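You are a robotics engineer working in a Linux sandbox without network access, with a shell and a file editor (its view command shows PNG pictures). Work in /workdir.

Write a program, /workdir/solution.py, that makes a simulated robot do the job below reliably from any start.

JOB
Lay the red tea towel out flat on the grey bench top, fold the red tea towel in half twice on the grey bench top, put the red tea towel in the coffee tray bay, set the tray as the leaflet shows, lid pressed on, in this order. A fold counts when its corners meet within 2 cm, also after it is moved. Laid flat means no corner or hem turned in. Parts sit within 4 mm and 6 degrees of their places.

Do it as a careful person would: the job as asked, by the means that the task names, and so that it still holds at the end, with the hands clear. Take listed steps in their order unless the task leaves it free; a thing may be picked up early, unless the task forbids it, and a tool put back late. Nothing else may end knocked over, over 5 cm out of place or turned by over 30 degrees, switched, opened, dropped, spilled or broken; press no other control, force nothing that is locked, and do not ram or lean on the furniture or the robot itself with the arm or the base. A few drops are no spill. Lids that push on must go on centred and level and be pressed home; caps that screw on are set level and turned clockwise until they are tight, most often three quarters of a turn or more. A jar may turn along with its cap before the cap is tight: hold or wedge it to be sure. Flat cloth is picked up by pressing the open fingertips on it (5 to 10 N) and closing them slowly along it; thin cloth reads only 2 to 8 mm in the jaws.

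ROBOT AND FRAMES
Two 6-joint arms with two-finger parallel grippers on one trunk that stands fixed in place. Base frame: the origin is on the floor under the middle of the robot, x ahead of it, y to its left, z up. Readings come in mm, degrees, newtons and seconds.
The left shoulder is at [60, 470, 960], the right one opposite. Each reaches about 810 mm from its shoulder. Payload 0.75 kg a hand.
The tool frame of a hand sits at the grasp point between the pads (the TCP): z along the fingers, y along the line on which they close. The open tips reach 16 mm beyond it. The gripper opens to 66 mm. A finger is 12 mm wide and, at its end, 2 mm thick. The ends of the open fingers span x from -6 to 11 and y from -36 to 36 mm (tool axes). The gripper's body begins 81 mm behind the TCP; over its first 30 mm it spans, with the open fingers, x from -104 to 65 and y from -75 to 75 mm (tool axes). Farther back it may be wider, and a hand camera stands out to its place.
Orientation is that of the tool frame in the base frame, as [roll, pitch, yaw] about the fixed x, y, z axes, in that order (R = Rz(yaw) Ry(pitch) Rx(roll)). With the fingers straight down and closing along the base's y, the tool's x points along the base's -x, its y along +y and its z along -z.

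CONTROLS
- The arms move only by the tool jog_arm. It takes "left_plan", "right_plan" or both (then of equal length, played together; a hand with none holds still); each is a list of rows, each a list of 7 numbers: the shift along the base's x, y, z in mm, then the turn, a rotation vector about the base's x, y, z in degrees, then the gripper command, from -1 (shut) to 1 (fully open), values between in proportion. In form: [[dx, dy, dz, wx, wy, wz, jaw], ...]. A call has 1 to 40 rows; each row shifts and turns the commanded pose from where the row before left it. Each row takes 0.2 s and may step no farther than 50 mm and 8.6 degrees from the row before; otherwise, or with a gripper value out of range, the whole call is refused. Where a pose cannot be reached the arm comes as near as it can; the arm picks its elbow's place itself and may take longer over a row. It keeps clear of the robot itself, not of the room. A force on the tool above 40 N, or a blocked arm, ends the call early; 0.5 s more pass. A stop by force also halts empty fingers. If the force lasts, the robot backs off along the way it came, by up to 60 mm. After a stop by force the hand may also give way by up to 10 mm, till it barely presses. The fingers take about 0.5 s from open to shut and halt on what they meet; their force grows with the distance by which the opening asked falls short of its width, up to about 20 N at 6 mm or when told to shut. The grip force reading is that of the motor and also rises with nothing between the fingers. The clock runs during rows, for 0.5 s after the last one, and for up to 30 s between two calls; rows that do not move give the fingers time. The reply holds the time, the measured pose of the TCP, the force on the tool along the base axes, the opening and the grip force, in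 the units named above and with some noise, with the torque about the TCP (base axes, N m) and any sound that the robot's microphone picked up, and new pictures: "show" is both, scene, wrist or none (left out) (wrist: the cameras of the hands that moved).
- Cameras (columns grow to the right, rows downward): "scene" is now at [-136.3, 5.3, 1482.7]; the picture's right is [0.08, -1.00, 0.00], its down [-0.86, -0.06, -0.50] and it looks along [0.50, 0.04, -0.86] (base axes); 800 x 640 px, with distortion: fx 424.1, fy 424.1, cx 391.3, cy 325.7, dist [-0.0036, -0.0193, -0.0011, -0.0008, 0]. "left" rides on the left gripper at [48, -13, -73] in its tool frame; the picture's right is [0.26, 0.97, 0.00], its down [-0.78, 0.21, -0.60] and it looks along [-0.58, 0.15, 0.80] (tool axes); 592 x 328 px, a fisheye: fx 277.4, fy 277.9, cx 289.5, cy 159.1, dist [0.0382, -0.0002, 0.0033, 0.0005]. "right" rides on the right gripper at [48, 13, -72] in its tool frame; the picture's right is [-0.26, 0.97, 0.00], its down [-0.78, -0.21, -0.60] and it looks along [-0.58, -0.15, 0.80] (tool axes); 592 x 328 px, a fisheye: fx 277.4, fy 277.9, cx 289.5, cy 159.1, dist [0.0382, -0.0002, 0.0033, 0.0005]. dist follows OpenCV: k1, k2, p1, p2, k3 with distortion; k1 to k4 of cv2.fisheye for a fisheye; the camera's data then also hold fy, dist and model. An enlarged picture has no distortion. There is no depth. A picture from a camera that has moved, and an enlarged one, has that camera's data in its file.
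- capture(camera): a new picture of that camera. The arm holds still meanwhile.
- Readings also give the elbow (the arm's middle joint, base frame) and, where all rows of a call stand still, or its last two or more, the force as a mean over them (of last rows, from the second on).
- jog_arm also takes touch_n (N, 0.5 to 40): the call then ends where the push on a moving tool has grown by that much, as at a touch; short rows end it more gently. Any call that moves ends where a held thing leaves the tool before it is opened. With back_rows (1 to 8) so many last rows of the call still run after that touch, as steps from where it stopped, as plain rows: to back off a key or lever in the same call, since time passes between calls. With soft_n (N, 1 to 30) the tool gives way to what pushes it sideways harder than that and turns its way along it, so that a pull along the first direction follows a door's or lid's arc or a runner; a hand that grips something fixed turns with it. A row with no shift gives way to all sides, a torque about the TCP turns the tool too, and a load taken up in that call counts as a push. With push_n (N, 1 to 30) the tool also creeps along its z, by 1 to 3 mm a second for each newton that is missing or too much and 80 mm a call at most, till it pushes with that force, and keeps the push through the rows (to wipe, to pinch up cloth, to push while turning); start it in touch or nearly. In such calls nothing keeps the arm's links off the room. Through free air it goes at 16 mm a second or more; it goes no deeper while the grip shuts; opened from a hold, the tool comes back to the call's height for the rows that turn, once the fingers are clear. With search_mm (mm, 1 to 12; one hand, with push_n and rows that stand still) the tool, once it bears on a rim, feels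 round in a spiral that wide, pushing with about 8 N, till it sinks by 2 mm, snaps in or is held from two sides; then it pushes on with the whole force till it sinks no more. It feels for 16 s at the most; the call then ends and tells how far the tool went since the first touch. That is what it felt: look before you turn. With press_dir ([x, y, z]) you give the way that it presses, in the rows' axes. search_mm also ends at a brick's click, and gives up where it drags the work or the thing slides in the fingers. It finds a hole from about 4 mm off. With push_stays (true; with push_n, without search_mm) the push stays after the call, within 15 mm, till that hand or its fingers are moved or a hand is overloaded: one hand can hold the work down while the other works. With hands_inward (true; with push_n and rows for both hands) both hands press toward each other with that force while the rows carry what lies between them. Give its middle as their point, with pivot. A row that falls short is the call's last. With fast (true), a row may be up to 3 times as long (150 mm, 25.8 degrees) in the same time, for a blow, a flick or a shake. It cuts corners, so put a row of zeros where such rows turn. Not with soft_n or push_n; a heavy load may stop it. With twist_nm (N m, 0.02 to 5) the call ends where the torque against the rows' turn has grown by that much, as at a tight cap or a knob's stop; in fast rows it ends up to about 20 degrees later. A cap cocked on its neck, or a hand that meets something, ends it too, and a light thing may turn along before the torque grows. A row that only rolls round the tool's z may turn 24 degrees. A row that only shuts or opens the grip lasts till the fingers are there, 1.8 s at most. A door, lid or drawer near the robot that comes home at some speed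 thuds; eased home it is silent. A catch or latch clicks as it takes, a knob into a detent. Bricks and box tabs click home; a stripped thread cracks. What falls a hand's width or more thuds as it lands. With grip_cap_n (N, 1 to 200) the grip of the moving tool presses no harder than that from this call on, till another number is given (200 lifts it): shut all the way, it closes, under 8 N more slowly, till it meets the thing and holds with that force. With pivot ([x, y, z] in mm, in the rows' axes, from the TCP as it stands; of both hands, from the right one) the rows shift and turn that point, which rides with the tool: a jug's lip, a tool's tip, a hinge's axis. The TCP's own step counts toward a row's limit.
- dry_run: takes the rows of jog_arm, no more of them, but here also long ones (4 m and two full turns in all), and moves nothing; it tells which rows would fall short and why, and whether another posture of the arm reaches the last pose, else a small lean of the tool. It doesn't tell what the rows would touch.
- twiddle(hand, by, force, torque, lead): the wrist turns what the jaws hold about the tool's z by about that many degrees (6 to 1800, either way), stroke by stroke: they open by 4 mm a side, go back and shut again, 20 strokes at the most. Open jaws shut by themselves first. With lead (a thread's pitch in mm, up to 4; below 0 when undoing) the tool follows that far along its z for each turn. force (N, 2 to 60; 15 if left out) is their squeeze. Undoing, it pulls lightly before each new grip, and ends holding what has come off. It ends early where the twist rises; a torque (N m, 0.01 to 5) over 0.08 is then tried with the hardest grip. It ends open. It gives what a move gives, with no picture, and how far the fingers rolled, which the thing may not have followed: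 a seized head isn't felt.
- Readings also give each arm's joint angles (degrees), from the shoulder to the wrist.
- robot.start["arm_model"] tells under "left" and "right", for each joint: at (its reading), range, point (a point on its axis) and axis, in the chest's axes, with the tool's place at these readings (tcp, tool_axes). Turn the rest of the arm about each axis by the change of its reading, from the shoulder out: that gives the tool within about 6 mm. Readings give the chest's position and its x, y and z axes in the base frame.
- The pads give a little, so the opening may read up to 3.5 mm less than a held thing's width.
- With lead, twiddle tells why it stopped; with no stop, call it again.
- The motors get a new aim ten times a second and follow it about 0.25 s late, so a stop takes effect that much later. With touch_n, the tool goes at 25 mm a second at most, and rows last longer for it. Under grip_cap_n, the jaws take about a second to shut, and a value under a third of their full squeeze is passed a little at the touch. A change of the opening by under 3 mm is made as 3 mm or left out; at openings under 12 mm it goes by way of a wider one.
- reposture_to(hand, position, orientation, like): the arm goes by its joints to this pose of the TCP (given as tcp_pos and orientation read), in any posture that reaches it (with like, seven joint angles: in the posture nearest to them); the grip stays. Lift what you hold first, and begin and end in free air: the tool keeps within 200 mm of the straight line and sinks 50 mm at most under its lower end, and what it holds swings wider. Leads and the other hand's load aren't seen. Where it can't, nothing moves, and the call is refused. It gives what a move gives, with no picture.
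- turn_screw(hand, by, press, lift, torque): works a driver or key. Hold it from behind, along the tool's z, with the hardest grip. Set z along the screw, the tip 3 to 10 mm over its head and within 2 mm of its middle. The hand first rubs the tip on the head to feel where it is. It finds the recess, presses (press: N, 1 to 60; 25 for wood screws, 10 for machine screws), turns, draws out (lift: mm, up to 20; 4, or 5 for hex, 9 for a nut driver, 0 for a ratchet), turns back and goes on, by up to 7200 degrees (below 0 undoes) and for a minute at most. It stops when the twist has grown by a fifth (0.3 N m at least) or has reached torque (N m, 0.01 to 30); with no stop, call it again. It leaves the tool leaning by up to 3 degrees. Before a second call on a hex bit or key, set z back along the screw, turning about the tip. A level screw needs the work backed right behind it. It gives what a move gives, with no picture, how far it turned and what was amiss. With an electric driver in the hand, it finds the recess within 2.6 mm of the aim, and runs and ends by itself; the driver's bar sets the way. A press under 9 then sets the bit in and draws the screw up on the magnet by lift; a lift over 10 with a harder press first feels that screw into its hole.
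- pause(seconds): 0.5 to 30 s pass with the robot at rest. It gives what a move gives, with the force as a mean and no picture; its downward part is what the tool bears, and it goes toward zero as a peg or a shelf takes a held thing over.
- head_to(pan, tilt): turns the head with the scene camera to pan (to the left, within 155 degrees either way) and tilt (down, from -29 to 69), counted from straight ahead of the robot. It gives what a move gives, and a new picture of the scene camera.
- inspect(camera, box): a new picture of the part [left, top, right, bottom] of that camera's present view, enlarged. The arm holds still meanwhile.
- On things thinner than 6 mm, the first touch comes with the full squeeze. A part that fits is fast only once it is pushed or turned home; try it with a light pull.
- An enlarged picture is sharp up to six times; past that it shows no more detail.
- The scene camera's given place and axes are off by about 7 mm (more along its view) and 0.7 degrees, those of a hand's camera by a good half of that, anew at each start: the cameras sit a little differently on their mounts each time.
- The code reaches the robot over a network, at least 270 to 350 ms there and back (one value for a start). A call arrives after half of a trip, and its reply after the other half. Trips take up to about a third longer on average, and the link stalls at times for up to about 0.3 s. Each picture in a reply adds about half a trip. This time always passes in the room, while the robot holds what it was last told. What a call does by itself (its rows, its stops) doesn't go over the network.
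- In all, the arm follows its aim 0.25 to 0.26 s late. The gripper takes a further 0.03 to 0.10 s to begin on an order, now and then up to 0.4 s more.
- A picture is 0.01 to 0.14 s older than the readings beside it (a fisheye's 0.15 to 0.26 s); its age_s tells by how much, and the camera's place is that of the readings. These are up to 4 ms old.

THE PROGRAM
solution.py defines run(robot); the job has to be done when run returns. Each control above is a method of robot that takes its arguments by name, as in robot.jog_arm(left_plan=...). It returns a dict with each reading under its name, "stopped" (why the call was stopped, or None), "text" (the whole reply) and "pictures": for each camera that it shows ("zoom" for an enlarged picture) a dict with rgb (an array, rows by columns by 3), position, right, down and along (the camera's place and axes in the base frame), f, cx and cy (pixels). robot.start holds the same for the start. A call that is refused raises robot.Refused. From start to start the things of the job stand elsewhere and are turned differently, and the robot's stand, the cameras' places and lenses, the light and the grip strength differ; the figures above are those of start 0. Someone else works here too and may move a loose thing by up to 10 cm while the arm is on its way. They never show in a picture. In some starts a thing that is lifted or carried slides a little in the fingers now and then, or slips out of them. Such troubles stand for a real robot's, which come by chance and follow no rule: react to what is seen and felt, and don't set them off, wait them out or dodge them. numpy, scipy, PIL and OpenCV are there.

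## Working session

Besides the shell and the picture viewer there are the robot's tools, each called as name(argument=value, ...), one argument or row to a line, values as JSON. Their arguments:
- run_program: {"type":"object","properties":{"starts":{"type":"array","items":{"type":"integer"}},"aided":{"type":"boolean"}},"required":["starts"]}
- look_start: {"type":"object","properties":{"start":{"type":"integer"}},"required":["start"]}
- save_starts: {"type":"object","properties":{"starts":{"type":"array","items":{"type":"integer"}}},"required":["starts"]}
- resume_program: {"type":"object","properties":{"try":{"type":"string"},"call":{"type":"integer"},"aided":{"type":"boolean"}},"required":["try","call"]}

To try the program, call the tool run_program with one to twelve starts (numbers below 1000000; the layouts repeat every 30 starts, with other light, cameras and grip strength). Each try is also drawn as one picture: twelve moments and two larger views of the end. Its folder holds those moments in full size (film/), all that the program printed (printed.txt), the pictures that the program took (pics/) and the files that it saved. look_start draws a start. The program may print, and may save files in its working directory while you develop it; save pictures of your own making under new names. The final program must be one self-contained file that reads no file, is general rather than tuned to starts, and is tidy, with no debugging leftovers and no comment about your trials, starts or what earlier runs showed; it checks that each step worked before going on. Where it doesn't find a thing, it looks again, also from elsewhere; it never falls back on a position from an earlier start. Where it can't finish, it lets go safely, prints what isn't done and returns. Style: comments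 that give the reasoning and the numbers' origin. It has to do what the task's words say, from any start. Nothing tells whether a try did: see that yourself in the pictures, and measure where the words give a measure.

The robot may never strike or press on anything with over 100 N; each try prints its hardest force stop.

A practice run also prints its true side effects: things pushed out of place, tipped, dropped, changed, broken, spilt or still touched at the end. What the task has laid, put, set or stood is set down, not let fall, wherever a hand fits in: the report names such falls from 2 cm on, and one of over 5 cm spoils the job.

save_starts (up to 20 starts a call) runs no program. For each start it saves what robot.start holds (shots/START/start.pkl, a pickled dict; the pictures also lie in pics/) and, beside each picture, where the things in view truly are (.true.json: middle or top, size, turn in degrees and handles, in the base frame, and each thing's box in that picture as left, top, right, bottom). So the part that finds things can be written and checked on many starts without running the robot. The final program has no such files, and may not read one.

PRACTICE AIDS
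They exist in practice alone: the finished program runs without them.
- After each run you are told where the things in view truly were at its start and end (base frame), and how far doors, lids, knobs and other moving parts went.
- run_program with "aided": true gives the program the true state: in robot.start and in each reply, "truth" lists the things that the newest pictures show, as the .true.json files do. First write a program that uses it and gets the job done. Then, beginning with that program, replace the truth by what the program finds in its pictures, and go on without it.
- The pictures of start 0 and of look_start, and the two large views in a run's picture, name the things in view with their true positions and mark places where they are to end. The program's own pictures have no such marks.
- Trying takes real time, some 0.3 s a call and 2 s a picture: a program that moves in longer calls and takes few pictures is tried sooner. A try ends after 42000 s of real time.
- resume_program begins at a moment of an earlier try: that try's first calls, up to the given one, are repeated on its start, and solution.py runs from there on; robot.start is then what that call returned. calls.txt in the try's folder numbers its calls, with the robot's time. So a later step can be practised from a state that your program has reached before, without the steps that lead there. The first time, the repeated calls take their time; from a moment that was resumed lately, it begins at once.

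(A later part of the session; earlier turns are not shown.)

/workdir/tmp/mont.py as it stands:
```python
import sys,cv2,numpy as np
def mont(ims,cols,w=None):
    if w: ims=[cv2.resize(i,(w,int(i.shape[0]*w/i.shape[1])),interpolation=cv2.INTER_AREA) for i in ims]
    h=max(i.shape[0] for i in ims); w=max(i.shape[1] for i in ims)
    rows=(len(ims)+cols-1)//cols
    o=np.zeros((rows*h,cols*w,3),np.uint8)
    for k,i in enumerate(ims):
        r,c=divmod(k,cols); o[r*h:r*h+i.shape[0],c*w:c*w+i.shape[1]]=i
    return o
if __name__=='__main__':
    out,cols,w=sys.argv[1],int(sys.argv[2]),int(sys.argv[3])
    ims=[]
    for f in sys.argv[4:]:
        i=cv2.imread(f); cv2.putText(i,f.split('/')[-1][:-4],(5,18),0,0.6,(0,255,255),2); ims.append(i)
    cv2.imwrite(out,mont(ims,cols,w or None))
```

```bash
cd /workdir && python3 -c "
import json,pickle
for s in range(40):
    T={}
    t=json.load(open(f'shots/{s}/pics/000_scene.true.json'))['things']
    d=pickle.load(open(f'shots/{s}/start.pkl','rb'))
    o=f'{s} '
    for x in t:
        n=x['name']
        if n=='red tea towel': o+=f\"T{[int(v) for v in x['centre']]} op{x['lies_open']} \"
        elif n=='grey bench top': o+=f\"B{[int(v) for v in x['top']]}{x['size']}{x['yaw']} \"
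        elif n=='coffee tray': o+=f\"Tr{[int(v) for v in x['centre']]}{x['yaw']} \"
        elif n=='coffee tray bay': pass
    print(o, d['pictures']['scene']['position'],d['pictures']['scene']['f'],d['head pan, tilt'])
    print('     ',' '.join(f\"{x['name'].split()[-1][0]}{[int(v) for v in x['centre']]}\".replace(' ','')+(f\"t{x['tilt']}\" if x['tilt'] else '') for x in t if x['name'] in('espresso cup','sugar pot','milk flask','sugar pot lid')))
"
```

```text
0 T[454, 464, 760] op0.27 B[625, 160, 740][1230.0, 790.0]-90.0 Tr[445, 50, 755]-90.0  [-136.3    5.3 1482.7] 424.1 [4.3, 59.8]
      c[314,-205,777] c[398,-202,777] c[584,-310,777] c[396,-332,775]t19 p[482,-199,779] f[617,-209,782]t16 l[485,-283,762]
1 T[506, 326, 760] op0.27 B[675, 10, 740][1230.0, 790.0]-90.0 Tr[495, -100, 755]-90.0  [-114.6    2.3 1513.7] 371.4 [1.4, 38.3]
      c[366,-399,777] c[449,-348,777] c[624,-481,774]t15 c[449,-432,777] p[522,-352,779] f[631,-339,786] l[533,-432,762]
2 T[332, 327, 761] op0.26 B[575, 10, 740][1230.0, 790.0]-90.0 Tr[395, -100, 755]-90.0  [-127.     2.1 1492.9] 437.9 [1.5, 52.1]
      c[280,-345,777] c[364,-351,777] c[275,-429,777] c[345,-438,777] p[448,-356,779] f[535,-395,786] l[455,-427,762]
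3 T[438, 255, 762] op0.29 B[625, -40, 740][1230.0, 790.0]-90.0 Tr[445, -150, 755]-90.0  [-138.7   -4.3 1480.2] 424.9 [-3.7, 61.9]
      c[338,-392,777] c[422,-396,777] c[337,-486,777] c[419,-480,777] p[506,-399,779] f[600,-443,786] l[503,-483,762]
4 T[457, 397, 759] op0.29 B[625, 110, 740][1230.0, 790.0]-90.0 Tr[445, 0, 755]-90.0  [-119.5    4.2 1504.2] 390.7 [2.7, 44.4]
      c[327,-249,777] c[411,-247,777] c[383,-381,774]t15 c[594,-331,777] p[495,-246,779] f[600,-241,786] l[496,-330,762]
5 T[324, 334, 760] op0.29 B[575, 10, 740][1230.0, 790.0]-90.0 Tr[395, -100, 755]-90.0  [-1.1980e+02  1.0000e+00  1.5035e+03] 393.5 [0.7, 44.8]
      c[265,-348,777] c[349,-348,777] c[265,-432,777] c[350,-441,777] p[433,-348,779] f[532,-397,786] l[470,-477,759]t17
6 T[418, 301, 760] op0.31 B[575, 60, 740][1230.0, 790.0]-90.0 Tr[395, -50, 755]-90.0  [-129.6    5.8 1490. ] 390.0 [4.3, 54.2]
      c[265,-298,777] c[349,-298,777] c[265,-382,777] c[349,-382,777] p[433,-298,779] f[531,-344,786] l[436,-410,762]
7 T[429, 237, 763] op0.23 B[575, -40, 740][1230.0, 790.0]-90.0 Tr[395, -150, 755]-90.0  [-134.8   -2.6 1484. ] 416.1 [-2.0, 58.8]
      c[289,-430,777] c[364,-399,777] c[298,-531,774]t18 c[387,-483,777] p[448,-396,779] f[529,-394,786] l[487,-486,762]
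8 T[406, 372, 760] op0.26 B[625, 60, 740][1230.0, 790.0]-90.0 Tr[445, -50, 755]-90.0  [-118.5    5.6 1506.1] 416.1 [3.6, 43.1]
      c[315,-298,777] c[402,-279,777] c[311,-395,777] c[399,-382,777] p[483,-298,779] f[616,-301,782]t16 l[546,-425,760]t19
9 T[477, 296, 763] op0.27 B[625, 10, 740][1230.0, 790.0]-90.0 Tr[445, -100, 755]-90.0  [-136.6    2.  1482.2] 415.5 [1.6, 60.2]
      c[315,-348,777] c[399,-348,777] c[323,-441,777] c[447,-428,777] p[483,-348,779] f[546,-363,786] l[545,-440,762]
10 T[483, 353, 762] op0.33 B[625, 60, 740][1230.0, 790.0]-90.0 Tr[445, -50, 755]-90.0  [-132.8    7.2 1486.4] 393.7 [5.6, 56.9]
      c[321,-307,777] c[405,-305,777] c[323,-391,777] c[407,-389,777] p[489,-303,779] f[595,-293,786] l[614,-390,761]t24
11 T[463, 347, 761] op0.26 B[625, 110, 740][1230.0, 790.0]-90.0 Tr[445, 0, 755]-90.0  [-133.    -5.7 1486. ] 425.3 [-4.4, 57.2]
      c[315,-248,777] c[399,-248,777] c[315,-332,777] c[399,-332,777] p[483,-248,779] f[592,-292,786] l[475,-372,761]t22
12 T[480, 386, 760] op0.29 B[625, 110, 740][1230.0, 790.0]-90.0 Tr[445, 0, 755]-90.0  [-138.8   -1.8 1480.1] 379.0 [-1.5, 62.0]
      c[321,-252,777] c[393,-281,777] c[322,-336,777] c[425,-363,777] p[489,-250,779] f[571,-249,786] l[524,-348,762]
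13 T[395, 299, 761] op0.28 B[575, 60, 740][1230.0, 790.0]-90.0 Tr[395, -50, 755]-90.0  [-135.7    6.7 1483.3] 394.8 [5.4, 59.3]
      c[268,-304,777] c[352,-304,777] c[267,-388,777] c[540,-391,777] p[436,-305,779] f[550,-304,786] l[370,-379,762]
14 T[361, 406, 761] op0.32 B[575, 110, 740][1230.0, 790.0]-90.0 Tr[395, 0, 755]-90.0  [-1.2940e+02  1.4000e+00  1.4899e+03] 449.3 [1.1, 54.3]
      c[284,-244,777] c[368,-248,777] c[280,-328,777] c[527,-349,777] p[452,-252,779] f[526,-269,786] l[398,-335,762]
15 T[351, 300, 763] op0.28 B[625, 10, 740][1230.0, 790.0]-90.0 Tr[445, -100, 755]-90.0  [-1.3450e+02  1.3000e+00  1.4843e+03] 378.0 [1.0, 58.5]
      c[321,-344,777] c[414,-377,777] c[595,-468,777] c[367,-477,774]t16 p[516,-355,779] f[603,-350,786] l[457,-475,760]t20
16 T[444, 357, 760] op0.3 B[675, 110, 740][1230.0, 790.0]-90.0 Tr[495, 0, 755]-90.0  [-118.3   -6.6 1506.4] 407.1 [-4.2, 42.9]
      c[363,-254,777] c[447,-253,777] c[364,-338,777] c[490,-333,777] p[531,-251,779] f[662,-178,778] l[593,-338,762]
17 T[438, 380, 763] op0.23 B[625, 60, 740][1230.0, 790.0]-90.0 Tr[445, -50, 755]-90.0  [-125.8    5.5 1494.7] 400.3 [3.9, 50.8]
      c[315,-298,777] c[399,-298,777] c[311,-426,775]t20 c[399,-382,777] p[483,-298,779] f[619,-324,782]t14 l[589,-404,762]
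18 T[395, 253, 760] op0.3 B[625, 10, 740][1230.0, 790.0]-90.0 Tr[445, -100, 755]-90.0  [-134.8    1.7 1483.9] 422.3 [1.4, 58.8]
      c[305,-371,777] c[399,-343,777] c[590,-422,777] c[397,-427,777] p[496,-336,779] f[565,-347,786] l[481,-429,762]
19 T[464, 206, 764] op0.28 B[675, -40, 740][1230.0, 790.0]-90.0 Tr[495, -150, 755]-90.0  [-116.2   -3.4 1510.1] 400.1 [-2.1, 40.6]
      c[365,-398,777] c[449,-398,777] c[365,-482,777] c[449,-482,777] p[548,-405,779] f[642,-423,786] l[640,-507,762]
20 T[497, 391, 761] op0.28 B[675, 60, 740][1230.0, 790.0]-90.0 Tr[495, -50, 755]-90.0  [-121.7   -1.8 1500.5] 401.4 [-1.2, 46.8]
      c[375,-308,777] c[459,-304,777] c[379,-392,777] c[626,-428,774]t16 p[543,-300,779] f[624,-296,786] l[538,-426,760]t20
21 T[423, 412, 760] op0.27 B[575, 110, 740][1230.0, 790.0]-90.0 Tr[395, 0, 755]-90.0  [-126.    -6.3 1494.5] 388.5 [-4.5, 51.0]
      c[265,-248,777] c[349,-248,777] c[265,-332,777] c[406,-343,777] p[433,-248,779] f[573,-272,782]t12 l[492,-343,762]
22 T[472, 441, 764] op0.26 B[625, 110, 740][1230.0, 790.0]-90.0 Tr[445, 0, 755]-90.0  [-129.2    4.9 1490.4] 377.7 [3.6, 53.9]
      c[332,-251,777] c[416,-246,777] c[345,-379,775]t19 c[421,-330,777] p[500,-240,779] f[607,-265,786] l[590,-363,760]t17
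23 T[402, 314, 762] op0.22 B[625, 10, 740][1230.0, 790.0]-90.0 Tr[445, -100, 755]-90.0  [-1.2270e+02 -1.2000e+00  1.4988e+03] 415.6 [-0.8, 48.0]
      c[315,-348,777] c[399,-348,777] c[315,-432,777] c[399,-432,777] p[470,-338,779] f[565,-348,786] l[578,-430,762]
24 T[351, 340, 760] op0.29 B[575, 60, 740][1230.0, 790.0]-90.0 Tr[395, -50, 755]-90.0  [-123.2    8.6 1498.9] 438.6 [5.8, 48.0]
      c[273,-290,777] c[358,-332,777] c[274,-374,777] c[355,-418,775]t18 p[441,-288,779] f[516,-338,786] l[442,-372,762]
25 T[525, 385, 763] op0.26 B[675, 60, 740][1230.0, 790.0]-90.0 Tr[495, -50, 755]-90.0  [-120.9   -7.7 1502.2] 432.5 [-5.1, 45.7]
      c[365,-298,777] c[449,-337,777] c[394,-430,774]t15 c[632,-386,777] p[533,-298,779] f[670,-305,782]t14 l[533,-382,762]
26 T[454, 261, 761] op0.27 B[625, -40, 740][1230.0, 790.0]-90.0 Tr[445, -150, 755]-90.0  [-133.9   -2.7 1484.9] 394.6 [-2.2, 58.1]
      c[315,-398,777] c[395,-411,777] c[322,-505,777] c[404,-502,777] p[483,-398,779] f[619,-444,782]t14 l[495,-480,762]
27 T[461, 323, 764] op0.23 B[625, 60, 740][1230.0, 790.0]-90.0 Tr[445, -50, 755]-90.0  [-129.2    8.7 1490.7] 435.1 [6.4, 53.7]
      c[315,-295,777] c[399,-294,777] c[315,-379,777] c[398,-405,777] p[483,-294,779] f[614,-339,783]t19 l[504,-375,762]
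28 T[343, 387, 764] op0.21 B[575, 60, 740][1230.0, 790.0]-90.0 Tr[395, -50, 755]-90.0  [-125.3    4.5 1495.3] 381.4 [3.1, 50.4]
      c[269,-290,777] c[353,-294,777] c[256,-401,777] c[348,-422,775]t18 p[436,-297,779] f[543,-320,786] l[448,-397,762]
29 T[382, 379, 760] op0.26 B[575, 110, 740][1230.0, 790.0]-90.0 Tr[395, 0, 755]-90.0  [-1.3720e+02 -1.0000e+00  1.4815e+03] 435.0 [-0.8, 60.8]
      c[267,-253,777] c[350,-249,777] c[270,-337,777] c[347,-354,777] p[434,-245,779] f[537,-247,786] l[465,-332,762]
30 T[454, 464, 760] op0.27 B[625, 160, 740][1230.0, 790.0]-90.0 Tr[445, 50, 755]-90.0  [-134.5    6.4 1484.6] 411.2 [5.0, 58.3]
      c[314,-205,777] c[398,-202,777] c[584,-310,777] c[396,-332,775]t19 p[482,-199,779] f[617,-209,782]t16 l[485,-283,762]
31 T[506, 326, 760] op0.27 B[675, 10, 740][1230.0, 790.0]-90.0 Tr[495, -100, 755]-90.0  [-118.4    2.9 1506.1] 405.5 [1.9, 43.2]
      c[366,-399,777] c[449,-348,777] c[624,-481,774]t15 c[449,-432,777] p[522,-352,779] f[631,-339,786] l[533,-432,762]
32 T[332, 327, 761] op0.26 B[575, 10, 740][1230.0, 790.0]-90.0 Tr[395, -100, 755]-90.0  [-125.2   -1.6 1495.3] 380.5 [-1.1, 50.4]
      c[280,-345,777] c[364,-351,777] c[275,-429,777] c[345,-438,777] p[448,-356,779] f[535,-395,786] l[455,-427,762]
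33 T[438, 255, 762] op0.29 B[625, -40, 740][1230.0, 790.0]-90.0 Tr[445, -150, 755]-90.0  [-119.    -3.7 1505. ] 426.5 [-2.4, 43.9]
      c[338,-392,777] c[422,-396,777] c[337,-486,777] c[419,-480,777] p[506,-399,779] f[600,-443,786] l[503,-483,762]
34 T[457, 397, 759] op0.29 B[625, 110, 740][1230.0, 790.0]-90.0 Tr[445, 0, 755]-90.0  [-124.3   -2.8 1496.7] 416.7 [-1.9, 49.5]
      c[327,-249,777] c[411,-247,777] c[383,-381,774]t15 c[594,-331,777] p[495,-246,779] f[600,-241,786] l[496,-330,762]
35 T[324, 334, 760] op0.29 B[575, 10, 740][1230.0, 790.0]-90.0 Tr[395, -100, 755]-90.0  [-120.4    2.5 1502.6] 396.9 [1.7, 45.5]
      c[265,-348,777] c[349,-348,777] c[265,-432,777] c[350,-441,777] p[433,-348,779] f[532,-397,786] l[470,-477,759]t17
36 T[418, 301, 760] op0.31 B[575, 60, 740][1230.0, 790.0]-90.0 Tr[395, -50, 755]-90.0  [-133.     8.2 1486.4] 394.1 [6.3, 57.0]
      c[265,-298,777] c[349,-298,777] c[265,-382,777] c[349,-382,777] p[433,-298,779] f[531,-344,786] l[436,-410,762]
37 T[429, 237, 763] op0.23 B[575, -40, 740][1230.0, 790.0]-90.0 Tr[395, -150, 755]-90.0  [-130.2   -2.9 1489.1] 413.4 [-2.2, 54.9]
      c[289,-430,777] c[364,-399,777] c[298,-531,774]t18 c[387,-483,777] p[448,-396,779] f[529,-394,786] l[487,-486,762]
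38 T[406, 372, 760] op0.26 B[625, 60, 740][1230.0, 790.0]-90.0 Tr[445, -50, 755]-90.0  [-128.9    6.  1490.7] 389.9 [4.4, 53.7]
      c[315,-298,777] c[402,-279,777] c[311,-395,777] c[399,-382,777] p[483,-298,779] f[616,-301,782]t16 l[546,-425,760]t19
39 T[477, 296, 763] op0.27 B[625, 10, 740][1230.0, 790.0]-90.0 Tr[445, -100, 755]-90.0  [-119.2   -1.7 1504.6] 373.7 [-1.1, 44.1]
      c[315,-348,777] c[399,-348,777] c[323,-441,777] c[447,-428,777] p[483,-348,779] f[546,-363,786] l[545,-440,762]
```

```bash
cd /workdir && cat > solution.py <<'E'
import numpy as np, time
def run(robot):
    s=robot.start
    print([m for m in dir(robot) if not m.startswith('_')])
    r=robot.head_to(pan=0,tilt=50)
    print(r['text'])
    print(r.get('truth'))
    r=robot.reposture_to(hand='left',position=[300,650,1050],orientation=[180,0,180])
    print(r['text'])
    r=robot.reposture_to(hand='right',position=[300,-650,1050],orientation=[180,0,180])
    r=robot.capture(camera='scene')
    print(r['text'])
    p=r['pictures']['scene']
    t=[x for x in r['truth'] if x['name']=='coffee tray'][0] if isinstance(r['truth'],list) else [x for x in r['truth']['things'] if x['name']=='coffee tray'][0]
    c=np.array(t['centre'])
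    def pr(P):
        d=np.array(P)-p['position']; return np.array([p['cx']+p['f']*d@p['right']/(d@p['along']),p['cy']+p['f']*d@p['down']/(d@p['along'])])
    u=pr(c+[260,-80,120])
    r=robot.inspect(camera='scene',box=[int(u[0]-120),int(u[1]-96),int(u[0]+120),int(u[1]+96)])
    print(r['text'])
    print({k:(v if k!='rgb' else v.shape) for k,v in r['pictures']['zoom'].items()})
    r=robot.inspect(camera='scene',box=[int(u[0]-10),int(u[1]-10),int(u[0]+120),int(u[1]+94)])
    r=robot.inspect(camera='scene',box=[int(u[0]-120),int(u[1]-10),int(u[0]+10),int(u[1]+94)])
    b=t['box']
    r=robot.inspect(camera='scene',box=[b[0]-5,b[1]-10,b[2]+5,b[3]+10])
    r=robot.inspect(camera='scene',box=[b[2]-15,b[1]-40,b[2]+145,b[3]+30])
    b=[x for x in (r0 if (r0:=s['truth']) and isinstance(r0,list) else s['truth']['things']) if x['name']=='red tea towel'][0]
    u=pr(b['centre'])
    r=robot.inspect(camera='scene',box=[int(u[0]-70),int(u[1]-56),int(u[0]+70),int(u[1]+56)])
    print(r['text'])
    print(r['truth'])
E
```

```text
(no output)
```

run_program(
  starts=[0,1],
  aided=true,
)

```text
start 0: the program crashed; ended at 0 s after 0 calls; force stops 0; side effects: none; picture: runs/003_start0/film.png
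truly, at the start (base frame, mm): red tea towel middle [454.0, 464.0, 760.0], its own corners [[468.0, 531.0, 741.0], [540.0, 422.0, 748.0], [477.0, 410.0, 784.0], [369.0, 550.0, 741.0]], 27% lying open; grey bench top top [625.0, 160.0, 740.0], turned -90.0 degrees; coffee tray bay top [445.0, 133.0, 745.0], turned -90.0 degrees; espresso cup middle [314.0, -205.0, 777.0], turned -88.0 degrees; espresso cup middle [398.0, -202.0, 777.0], turned -88.0 degrees; espresso cup middle [584.0, -310.0, 777.0], turned 0.0 degrees; espresso cup middle [396.0, -332.0, 775.0], turned -52.0 degrees; sugar pot middle [482.0, -199.0, 779.0], turned -88.0 degrees; milk flask middle [617.0, -209.0, 782.0], turned -23.0 degrees; sugar pot lid middle [485.0, -283.0, 762.0], turned -88.0 degrees; coffee tray middle [445.0, 50.0, 755.0], turned -90.0 degrees
truly, at the end (base frame, mm): red tea towel middle [454.0, 464.0, 760.0], its own corners [[468.0, 531.0, 741.0], [540.0, 422.0, 748.0], [477.0, 410.0, 784.0], [369.0, 550.0, 741.0]], 27% lying open; grey bench top top [625.0, 160.0, 740.0], turned -90.0 degrees; coffee tray bay top [445.0, 133.0, 745.0], turned -90.0 degrees; espresso cup middle [314.0, -205.0, 777.0], turned -88.0 degrees; espresso cup middle [398.0, -202.0, 777.0], turned -88.0 degrees; espresso cup middle [584.0, -310.0, 777.0], turned 0.0 degrees; espresso cup middle [396.0, -332.0, 775.0], turned -52.0 degrees; sugar pot middle [482.0, -199.0, 779.0], turned -88.0 degrees; milk flask middle [617.0, -209.0, 782.0], turned -23.0 degrees; sugar pot lid middle [485.0, -283.0, 762.0], turned -88.0 degrees; coffee tray middle [445.0, 50.0, 755.0], turned -90.0 degrees
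Traceback (most recent call last):
  File "solution.py", line 27
    b=[x for x in (r0 if (r0:=s['truth']) and isinstance(r0,list) else s['truth']['things']) if x['name']=='red tea towel'][0]
                          ^^^^^^^^^^^^^^
SyntaxError: assignment expression cannot be used in a comprehension iterable expression

start 1: the program crashed; ended at 0 s after 0 calls; force stops 0; side effects: none; picture: runs/003_start1/film.png
truly, at the start (base frame, mm): red tea towel middle [506.0, 326.0, 760.0], its own corners [[509.0, 397.0, 745.0], [605.0, 336.0, 757.0], [520.0, 271.0, 787.0], [401.0, 370.0, 741.0]], 27% lying open; grey bench top top [675.0, 10.0, 740.0], turned -90.0 degrees; coffee tray bay top [495.0, -17.0, 745.0], turned -90.0 degrees; espresso cup middle [366.0, -399.0, 777.0], turned -55.0 degrees; espresso cup middle [449.0, -348.0, 777.0], turned -90.0 degrees; espresso cup middle [624.0, -481.0, 774.0], turned -118.0 degrees; espresso cup middle [449.0, -432.0, 777.0], turned -90.0 degrees; sugar pot middle [522.0, -352.0, 779.0], turned 76.0 degrees; milk flask middle [631.0, -339.0, 786.0], turned -46.0 degrees; sugar pot lid middle [533.0, -432.0, 762.0], turned -90.0 degrees; coffee tray middle [495.0, -100.0, 755.0], turned -90.0 degrees; crockery board middle [485.0, -390.0, 744.0], turned -90.0 degrees
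truly, at the end (base frame, mm): red tea towel middle [506.0, 326.0, 760.0], its own corners [[509.0, 397.0, 745.0], [605.0, 336.0, 757.0], [520.0, 271.0, 787.0], [401.0, 370.0, 741.0]], 27% lying open; grey bench top top [675.0, 10.0, 740.0], turned -90.0 degrees; coffee tray bay top [495.0, -17.0, 745.0], turned -90.0 degrees; espresso cup middle [366.0, -399.0, 777.0], turned -55.0 degrees; espresso cup middle [449.0, -348.0, 777.0], turned -90.0 degrees; espresso cup middle [624.0, -481.0, 774.0], turned -118.0 degrees; espresso cup middle [449.0, -432.0, 777.0], turned -90.0 degrees; sugar pot middle [522.0, -352.0, 779.0], turned 76.0 degrees; milk flask middle [631.0, -339.0, 786.0], turned -46.0 degrees; sugar pot lid middle [533.0, -432.0, 762.0], turned -90.0 degrees; coffee tray middle [495.0, -100.0, 755.0], turned -90.0 degrees; crockery board middle [485.0, -390.0, 744.0], turned -90.0 degrees
Traceback (most recent call last):
  File "solution.py", line 27
    b=[x for x in (r0 if (r0:=s['truth']) and isinstance(r0,list) else s['truth']['things']) if x['name']=='red tea towel'][0]
                          ^^^^^^^^^^^^^^
SyntaxError: assignment expression cannot be used in a comprehension iterable expression
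```

```bash
cd /workdir && python3 - <<'E'
s=open('solution.py').read()
s=s.replace("(r0 if (r0:=s['truth']) and isinstance(r0,list) else s['truth']['things'])","(s['truth'] if isinstance(s['truth'],list) else s['truth']['things'])")
open('solution.py','w').write(s)
E
python3 -m py_compile solution.py
```

```text
(no output)
```

run_program(
  starts=[0],
  aided=true,
)

```text
start 0: the program crashed; ended at 6 s after 4 calls; force stops 0; side effects: none; picture: runs/004_start0/film.png
truly, at the start (base frame, mm): red tea towel middle [454.0, 464.0, 760.0], its own corners [[468.0, 531.0, 741.0], [540.0, 422.0, 748.0], [477.0, 410.0, 784.0], [369.0, 550.0, 741.0]], 27% lying open; grey bench top top [625.0, 160.0, 740.0], turned -90.0 degrees; coffee tray bay top [445.0, 133.0, 745.0], turned -90.0 degrees; espresso cup middle [314.0, -205.0, 777.0], turned -88.0 degrees; espresso cup middle [398.0, -202.0, 777.0], turned -88.0 degrees; espresso cup middle [584.0, -310.0, 777.0], turned 0.0 degrees; espresso cup middle [396.0, -332.0, 775.0], turned -52.0 degrees; sugar pot middle [482.0, -199.0, 779.0], turned -88.0 degrees; milk flask middle [617.0, -209.0, 782.0], turned -23.0 degrees; sugar pot lid middle [485.0, -283.0, 762.0], turned -88.0 degrees; coffee tray middle [445.0, 50.0, 755.0], turned -90.0 degrees
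truly, at the end (base frame, mm): red tea towel middle [454.0, 464.0, 760.0], its own corners [[468.0, 531.0, 741.0], [540.0, 422.0, 748.0], [477.0, 410.0, 784.0], [369.0, 550.0, 741.0]], 27% lying open; grey bench top top [625.0, 160.0, 740.0], turned -90.0 degrees; coffee tray bay top [445.0, 133.0, 745.0], turned -90.0 degrees; espresso cup middle [314.0, -205.0, 777.0], turned -88.0 degrees; espresso cup middle [398.0, -202.0, 777.0], turned -88.0 degrees; espresso cup middle [584.0, -310.0, 777.0], turned 0.0 degrees; espresso cup middle [396.0, -332.0, 775.0], turned -52.0 degrees; sugar pot middle [482.0, -199.0, 779.0], turned -88.0 degrees; milk flask middle [617.0, -209.0, 782.0], turned -23.0 degrees; sugar pot lid middle [485.0, -283.0, 762.0], turned -88.0 degrees
y bay', 'top': [445.0, 133.0, 745.0], 'size': [186.0, 240.0], 'yaw': -90.0}, {'name': 'espresso cup', 'centre': [314.0, -205.0, 777.0], 'size': [54.0, 53.0, 58.0], 'yaw': -88.0, 'tilt': 0, 'foot_top_z': [748.0, 806.0]}, {'name': 'espresso cup', 'centre': [398.0, -202.0, 777.0], 'size': [54.0, 53.0, 58.0], 'yaw': -88.0, 'tilt': 0, 'foot_top_z': [748.0, 806.0]}, {'name': 'espresso cup', 'centre': [584.0, -310.0, 777.0], 'size': [54.0, 53.0, 58.0], 'yaw': 0.0, 'tilt': 0, 'foot_top_z': [748.0, 806.0]}, {'name': 'espresso cup', 'centre': [396.0, -332.0, 775.0], 'size': [54.0, 53.0, 58.0], 'yaw': -52.0, 'tilt': 19, 'foot_top_z': [735.0, 814.0]}, {'name': 'sugar pot', 'centre': [482.0, -199.0, 779.0], 'size': [51.0, 50.0, 62.0], 'yaw': -88.0, 'tilt': 0, 'foot_top_z': [748.0, 810.0]}, {'name': 'milk flask', 'centre': [617.0, -209.0, 782.0], 'size': [49.0, 48.0, 75.0], 'yaw': -23.0, 'tilt': 16, 'foot_top_z': [737.0, 827.0]}, {'name': 'sugar pot lid', 'centre': [485.0, -283.0, 762.0], 'size': [53.0, 53.0,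 29.0], 'yaw': -88.0, 'tilt': 0, 'foot_top_z': [748.0, 777.0]}, {'name': 'coffee tray', 'centre': [445.0, 50.0, 755.0], 'size': [370.0, 256.0, 30.0], 'yaw': -90.0, 'tilt': 0, 'foot_top_z': [740.0, 770.0]}]
clock: 3.9
left_tcp_pos: [302.4, 649.9, 1044.6]
left_orientation: [-179.6, -0.9, -180.0]
left_ft_force: [4.7, 2.9, 2.4]
left_torque: [0.03, -0.05, 0.09]
left_gripper_width: 65.9
left_grasp_force: 0.1
left_joint angles: [-36.4, -10.1, 0.0, 104.3, -0.2, 86.8, -36.5]
left_elbow: [64.9, 472.9, 1265.9]
right_tcp_pos: [386.3, -628.4, 1030.5]
right_orientation: [179.3, -1.4, 179.9]
right_ft_force: [-0.9, 0.3, 0.0]
right_torque: [-0.04, -0.01, -0.04]
right_gripper_width: 65.9
right_grasp_force: 0.1
right_joint angles: [-25.9, 1.9, 0.0, 93.4, 0.0, 86.3, -25.8]
right_elbow: [122.0, -499.9, 1258.0]
chest position: [-0.0, 0.0, 960.1]
chest axes: [[1.0, 0.0001, 0.0], [-0.0001, 1.0, 0.0], [0.0, 0.0, 1.0]]
head pan, tilt: [0.1, 49.9]
taken
Traceback (most recent call last):
  File "solution.py", line 14, in run
    t=[x for x in r['truth'] if x['name']=='coffee tray'][0] if isinstance(r['truth'],list) else [x for x in r['truth']['things'] if x['name']=='coffee tray'][0]
      ~~~~~~~~~~~~~~~~~~~~~~~~~~~~~~~~~~~~~~~~~~~~~~~~~~~^^^
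IndexError: list index out of range
```

```bash
cd /workdir && ls -R runs/004_start0; cat runs/004_start0/calls.txt; cut -c1-600 runs/004_start0/printed.txt | head -60; cat runs/004_start0/pics/*4*true.json
```

```text
runs/004_start0:
calls.txt
film
film.png
pics
printed.txt
solution.py

runs/004_start0/film:
00_0s.png
01_0s.png
02_1s.png
03_1s.png
04_1s.png
05_1s.png
06_6s.png
07_6s.png
08_6s.png
09_6s.png
10_6s.png
11_6s.png

runs/004_start0/pics:
000_left.json
000_left.png
000_right.json
000_right.png
000_scene.json
000_scene.png
001_scene.json
001_scene.png
004_scene.json
004_scene.png
1 1.3 s head_to
2 3.9 s reposture_to
3 5.2 s reposture_to
4 5.5 s capture
['Refused', 'start']
clock: 1.3
left_tcp_pos: [373.6, 303.8, 1014.0]
left_orientation: [179.4, -1.1, 179.9]
left_ft_force: [-1.4, 1.0, -1.1]
left_torque: [-0.08, -0.06, -0.02]
left_gripper_width: 65.9
left_grasp_force: 0.1
left_joint angles: [27.9, 0.6, 0.0, 98.1, 0.0, 82.5, 27.8]
left_elbow: [115.0, 441.0, 1259.1]
right_tcp_pos: [386.2, -628.4, 1030.5]
right_orientation: [179.3, -1.4, 179.9]
right_ft_force: [0.5, 0.3, 0.0]
right_torque: [-0.03, -0.05, -0.03]
right_gripper_width: 65.9
right_grasp_force: 0.0
right_joint angles: [-25.9, 1.9, 0.0, 93.4, 0.0, 86.3, -25.8]
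right_elbow: [122.0, -499.9, 1258.0]
chest position: [-0.0, 0.0, 960.1]
chest axes: [[1.0, 0.0, 0.0], [0.0, 1.0, 0.0], [0.0, 0.0, 1.0]]
head pan, tilt: [0.1, 50.0]
[{'name': 'red tea towel', 'centre': [454.0, 464.0, 760.0], 'corners': [[521.0, 536.0, 767.0], [369.0, 550.0, 741.0], [368.0, 385.0, 747.0], [540.0, 422.0, 748.0]], 'top_z': 806.0, 'own_corners': [[468.0, 531.0, 741.0], [540.0, 422.0, 748.0], [477.0, 410.0, 784.0], [369.0, 550.0, 741.0]], 'lies_open': 0.27}, {'name': 'grey bench top', 'top': [625.0, 160.0, 740.0], 'size': [1230.0, 790.0], 'yaw': -90.0}, {'name': 'coffee tray bay', 'top': [445.0, 133.0, 745.0], 'size': [186.0, 240.0], 'yaw': -90.0}, {'name': 'espresso cup', 'centre': [314.0, -205.0, 777.0], 'size': [54.0, 53.0, 58.0], 'yaw': -8
clock: 3.9
left_tcp_pos: [302.4, 649.9, 1044.6]
left_orientation: [-179.6, -0.9, -180.0]
left_ft_force: [4.7, 2.9, 2.4]
left_torque: [0.03, -0.05, 0.09]
left_gripper_width: 65.9
left_grasp_force: 0.1
left_joint angles: [-36.4, -10.1, 0.0, 104.3, -0.2, 86.8, -36.5]
left_elbow: [64.9, 472.9, 1265.9]
right_tcp_pos: [386.3, -628.4, 1030.5]
right_orientation: [179.3, -1.4, 179.9]
right_ft_force: [-0.9, 0.3, 0.0]
right_torque: [-0.04, -0.01, -0.04]
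right_gripper_width: 65.9
right_grasp_force: 0.1
right_joint angles: [-25.9, 1.9, 0.0, 93.4, 0.0, 86.3, -25.8]
right_elbow: [122.0, -499.9, 1258.0]
chest position: [-0.0, 0.0, 960.1]
chest axes: [[1.0, 0.0001, 0.0], [-0.0001, 1.0, 0.0], [0.0, 0.0, 1.0]]
head pan, tilt: [0.1, 49.9]
taken
Traceback (most recent call last):
  File "solution.py", line 14, in run
    t=[x for x in r['truth'] if x['name']=='coffee tray'][0] if isinstance(r['truth'],list) else [x for x in r['truth']['things'] if x['name']=='coffee tray'][0]
      ~~~~~~~~~~~~~~~~~~~~~~~~~~~~~~~~~~~~~~~~~~~~~~~~~~~^^^
IndexError: list index out of rangecat: 'runs/004_start0/pics/*4*true.json': No such file or directory
```

View /workdir/runs/004_start0/film.png

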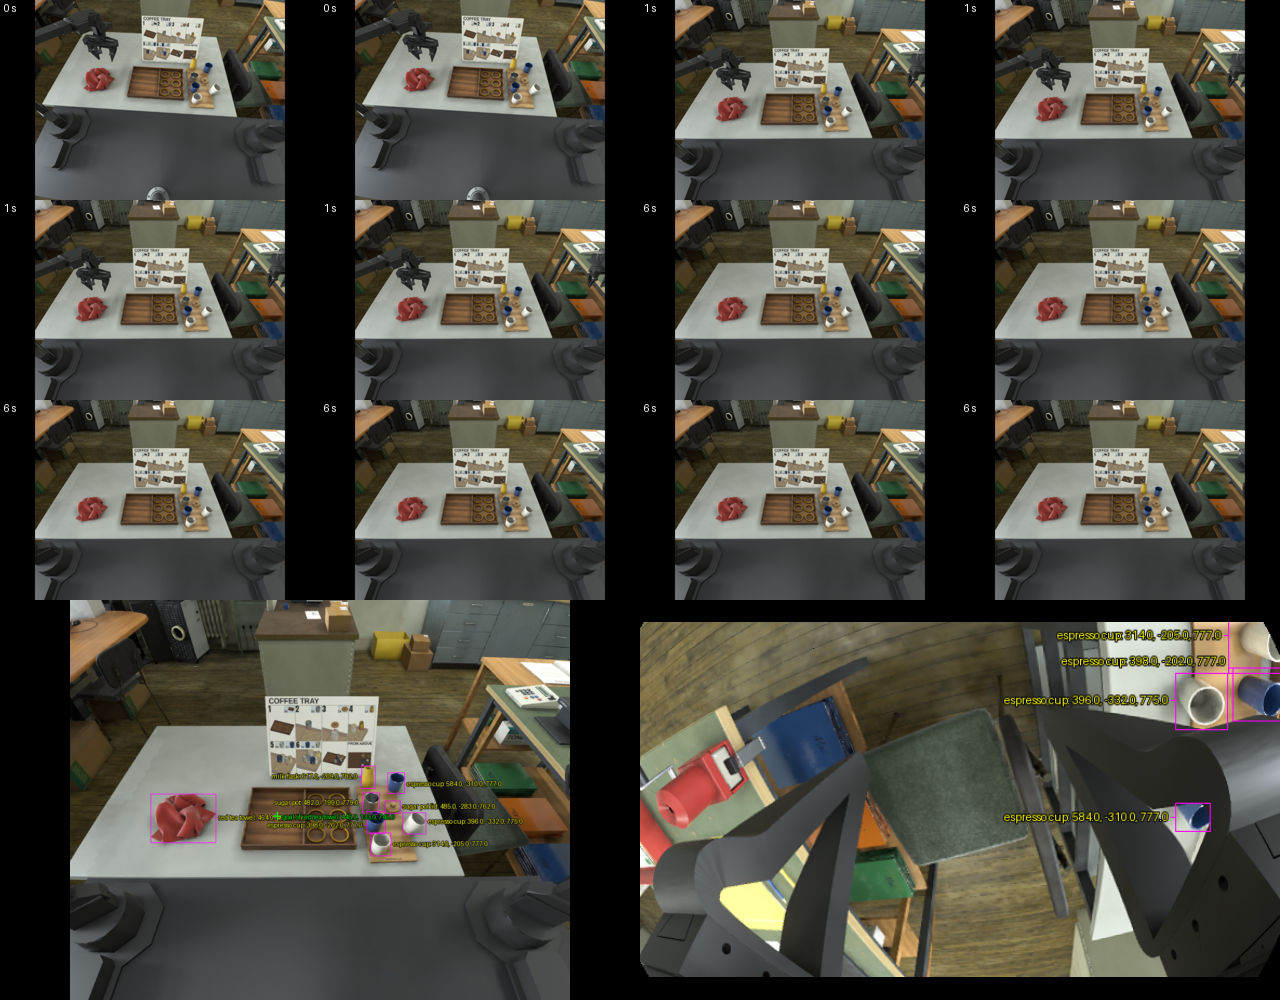

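```bash
cd /workdir && cat > solution.py <<'E'
import numpy as np, time
def run(robot):
    s=robot.start
    r=robot.head_to(pan=0,tilt=50)
    r=robot.reposture_to(hand='left',position=[300,650,1050],orientation=[180,0,180])
    r=robot.reposture_to(hand='right',position=[300,-650,1050],orientation=[180,0,180])
    r=robot.capture(camera='scene')
    p=r['pictures']['scene']
    t=[x for x in s['truth'] if x['name']=='coffee tray bay'][0]
    c=np.array(t['top'])+[0,-83,0]
    def pr(P):
        d=np.array(P)-p['position']; return np.array([p['cx']+p['f']*d@p['right']/(d@p['along']),p['cy']+p['f']*d@p['down']/(d@p['along'])])
    def z(P,w,h):
        u=pr(P); return robot.inspect(camera='scene',box=[int(u[0]-w/2),int(u[1]-h/2),int(u[0]+w/2),int(u[1]+h/2)])
    r=z(c+[260,-80,110],220,176)
    print({k:(v if k!='rgb' else v.shape) for k,v in r['pictures']['zoom'].items()})
    z(c+[240,-170,60],120,96)
    z(c+[240,10,60],120,96)
    z(c,220,160)
    z(c+[0,-300,20],180,180)
    b=[x for x in s['truth'] if x['name']=='red tea towel'][0]
    r=z(b['centre'],140,112)
    print({k:(v if k!='rgb' else v.shape) for k,v in r['pictures']['zoom'].items()})
E
```

```text
(no output)
```

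run_program(
  starts=[0,1],
  aided=true,
)

```text
start 0: the program ran to its end; ended at 9 s after 10 calls; force stops 0; side effects: none; picture: runs/005_start0/film.png
truly, at the start (base frame, mm): red tea towel middle [454.0, 464.0, 760.0], its own corners [[468.0, 531.0, 741.0], [540.0, 422.0, 748.0], [477.0, 410.0, 784.0], [369.0, 550.0, 741.0]], 27% lying open; grey bench top top [625.0, 160.0, 740.0], turned -90.0 degrees; coffee tray bay top [445.0, 133.0, 745.0], turned -90.0 degrees; espresso cup middle [314.0, -205.0, 777.0], turned -88.0 degrees; espresso cup middle [398.0, -202.0, 777.0], turned -88.0 degrees; espresso cup middle [584.0, -310.0, 777.0], turned 0.0 degrees; espresso cup middle [396.0, -332.0, 775.0], turned -52.0 degrees; sugar pot middle [482.0, -199.0, 779.0], turned -88.0 degrees; milk flask middle [617.0, -209.0, 782.0], turned -23.0 degrees; sugar pot lid middle [485.0, -283.0, 762.0], turned -88.0 degrees; coffee tray middle [445.0, 50.0, 755.0], turned -90.0 degrees
truly, at the end (base frame, mm): red tea towel middle [454.0, 464.0, 760.0], its own corners [[468.0, 531.0, 741.0], [540.0, 422.0, 748.0], [477.0, 410.0, 784.0], [369.0, 550.0, 741.0]], 27% lying open; grey bench top top [625.0, 160.0, 740.0], turned -90.0 degrees; coffee tray bay top [445.0, 133.0, 745.0], turned -90.0 degrees; espresso cup middle [314.0, -205.0, 777.0], turned -88.0 degrees; espresso cup middle [398.0, -202.0, 777.0], turned -88.0 degrees; espresso cup middle [584.0, -310.0, 777.0], turned 0.0 degrees; espresso cup middle [396.0, -332.0, 775.0], turned -52.0 degrees; sugar pot middle [482.0, -199.0, 779.0], turned -88.0 degrees; milk flask middle [617.0, -209.0, 782.0], turned -23.0 degrees; sugar pot lid middle [485.0, -283.0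, 762.0], turned -88.0 degrees
{'position': array([-1.247e+02,  1.000e-01,  1.496e+03]), 'right': array([ 0.001, -1.   ,  0.   ]), 'down': array([-0.7654, -0.0008, -0.6435]), 'along': array([ 6.435e-01,  7.000e-04, -7.654e-01]), 'f': 1540.2, 'cx': 353.1, 'cy': 656.9, 'age_s': 0.021, 'rgb': (640, 800, 3)}
{'position': array([-1.247e+02,  1.000e-01,  1.496e+03]), 'right': array([ 0.001, -1.   ,  0.   ]), 'down': array([-0.7654, -0.0008, -0.6435]), 'along': array([ 6.435e-01,  7.000e-04, -7.654e-01]), 'f': 2400.6, 'cx': 1593.9, 'cy': 242.8, 'age_s': 0.034, 'rgb': (640, 800, 3)}

start 1: the program ran to its end; ended at 11 s after 10 calls; force stops 0; side effects: none; picture: runs/005_start1/film.png
truly, at the start (base frame, mm): red tea towel middle [506.0, 326.0, 760.0], its own corners [[509.0, 397.0, 745.0], [605.0, 336.0, 757.0], [520.0, 271.0, 787.0], [401.0, 370.0, 741.0]], 27% lying open; grey bench top top [675.0, 10.0, 740.0], turned -90.0 degrees; coffee tray bay top [495.0, -17.0, 745.0], turned -90.0 degrees; espresso cup middle [366.0, -399.0, 777.0], turned -55.0 degrees; espresso cup middle [449.0, -348.0, 777.0], turned -90.0 degrees; espresso cup middle [624.0, -481.0, 774.0], turned -118.0 degrees; espresso cup middle [449.0, -432.0, 777.0], turned -90.0 degrees; sugar pot middle [522.0, -352.0, 779.0], turned 76.0 degrees; milk flask middle [631.0, -339.0, 786.0], turned -46.0 degrees; sugar pot lid middle [533.0, -432.0, 762.0], turned -90.0 degrees; coffee tray middle [495.0, -100.0, 755.0], turned -90.0 degrees; crockery board middle [485.0, -390.0, 744.0], turned -90.0 degrees
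truly, at the end (base frame, mm): red tea towel middle [506.0, 326.0, 760.0], its own corners [[509.0, 397.0, 745.0], [605.0, 336.0, 757.0], [520.0, 271.0, 787.0], [401.0, 370.0, 741.0]], 27% lying open; grey bench top top [675.0, 10.0, 740.0], turned -90.0 degrees; coffee tray bay top [495.0, -17.0, 745.0], turned -90.0 degrees; espresso cup middle [366.0, -399.0, 777.0], turned -55.0 degrees; espresso cup middle [449.0, -348.0, 777.0], turned -90.0 degrees; espresso cup middle [624.0, -481.0, 774.0], turned -118.0 degrees; espresso cup middle [449.0, -432.0, 777.0], turned -90.0 degrees; sugar pot middle [522.0, -352.0, 779.0], turned 76.0 degrees; milk flask middle [631.0, -339.0, 786.0], turned -46.0 degrees; sugar pot lid middle [533.0, -432.0, 762.0], turned -90.0 degrees; crockery board middle [485.0, -390.0, 744.0], turned -90.0 degrees
{'position': array([-1.2480e+02,  1.0000e-01,  1.4958e+03]), 'right': array([ 0.0012, -1.    ,  0.    ]), 'down': array([-0.7665, -0.0009, -0.6422]), 'along': array([ 6.422e-01,  7.000e-04, -7.665e-01]), 'f': 1343.7, 'cx': 171.0, 'cy': 656.6, 'age_s': 0.041, 'rgb': (640, 800, 3)}
{'position': array([-1.2480e+02,  1.0000e-01,  1.4958e+03]), 'right': array([ 0.0012, -1.    ,  0.    ]), 'down': array([-0.7665, -0.0009, -0.6422]), 'along': array([ 6.422e-01,  7.000e-04, -7.665e-01]), 'f': 2117.2, 'cx': 1115.2, 'cy': 345.8, 'age_s': 0.04, 'rgb': (640, 800, 3)}
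```

```bash
cd /workdir && ls runs/005_start0/pics; python3 tmp/mont.py tmp/m.png 2 0 runs/005_start0/pics/00[5-9]_zoom.png runs/005_start0/pics/010_zoom.png;  python3 tmp/mont.py tmp/m1.png 2 0 runs/005_start1/pics/00[5-6]_zoom.png
```

```text
000_left.json
000_left.png
000_right.json
000_right.png
000_scene.json
000_scene.png
001_scene.json
001_scene.png
004_scene.json
004_scene.png
005_zoom.json
005_zoom.png
006_zoom.json
006_zoom.png
007_zoom.json
007_zoom.png
008_zoom.json
008_zoom.png
009_zoom.json
009_zoom.png
010_zoom.json
010_zoom.png
```

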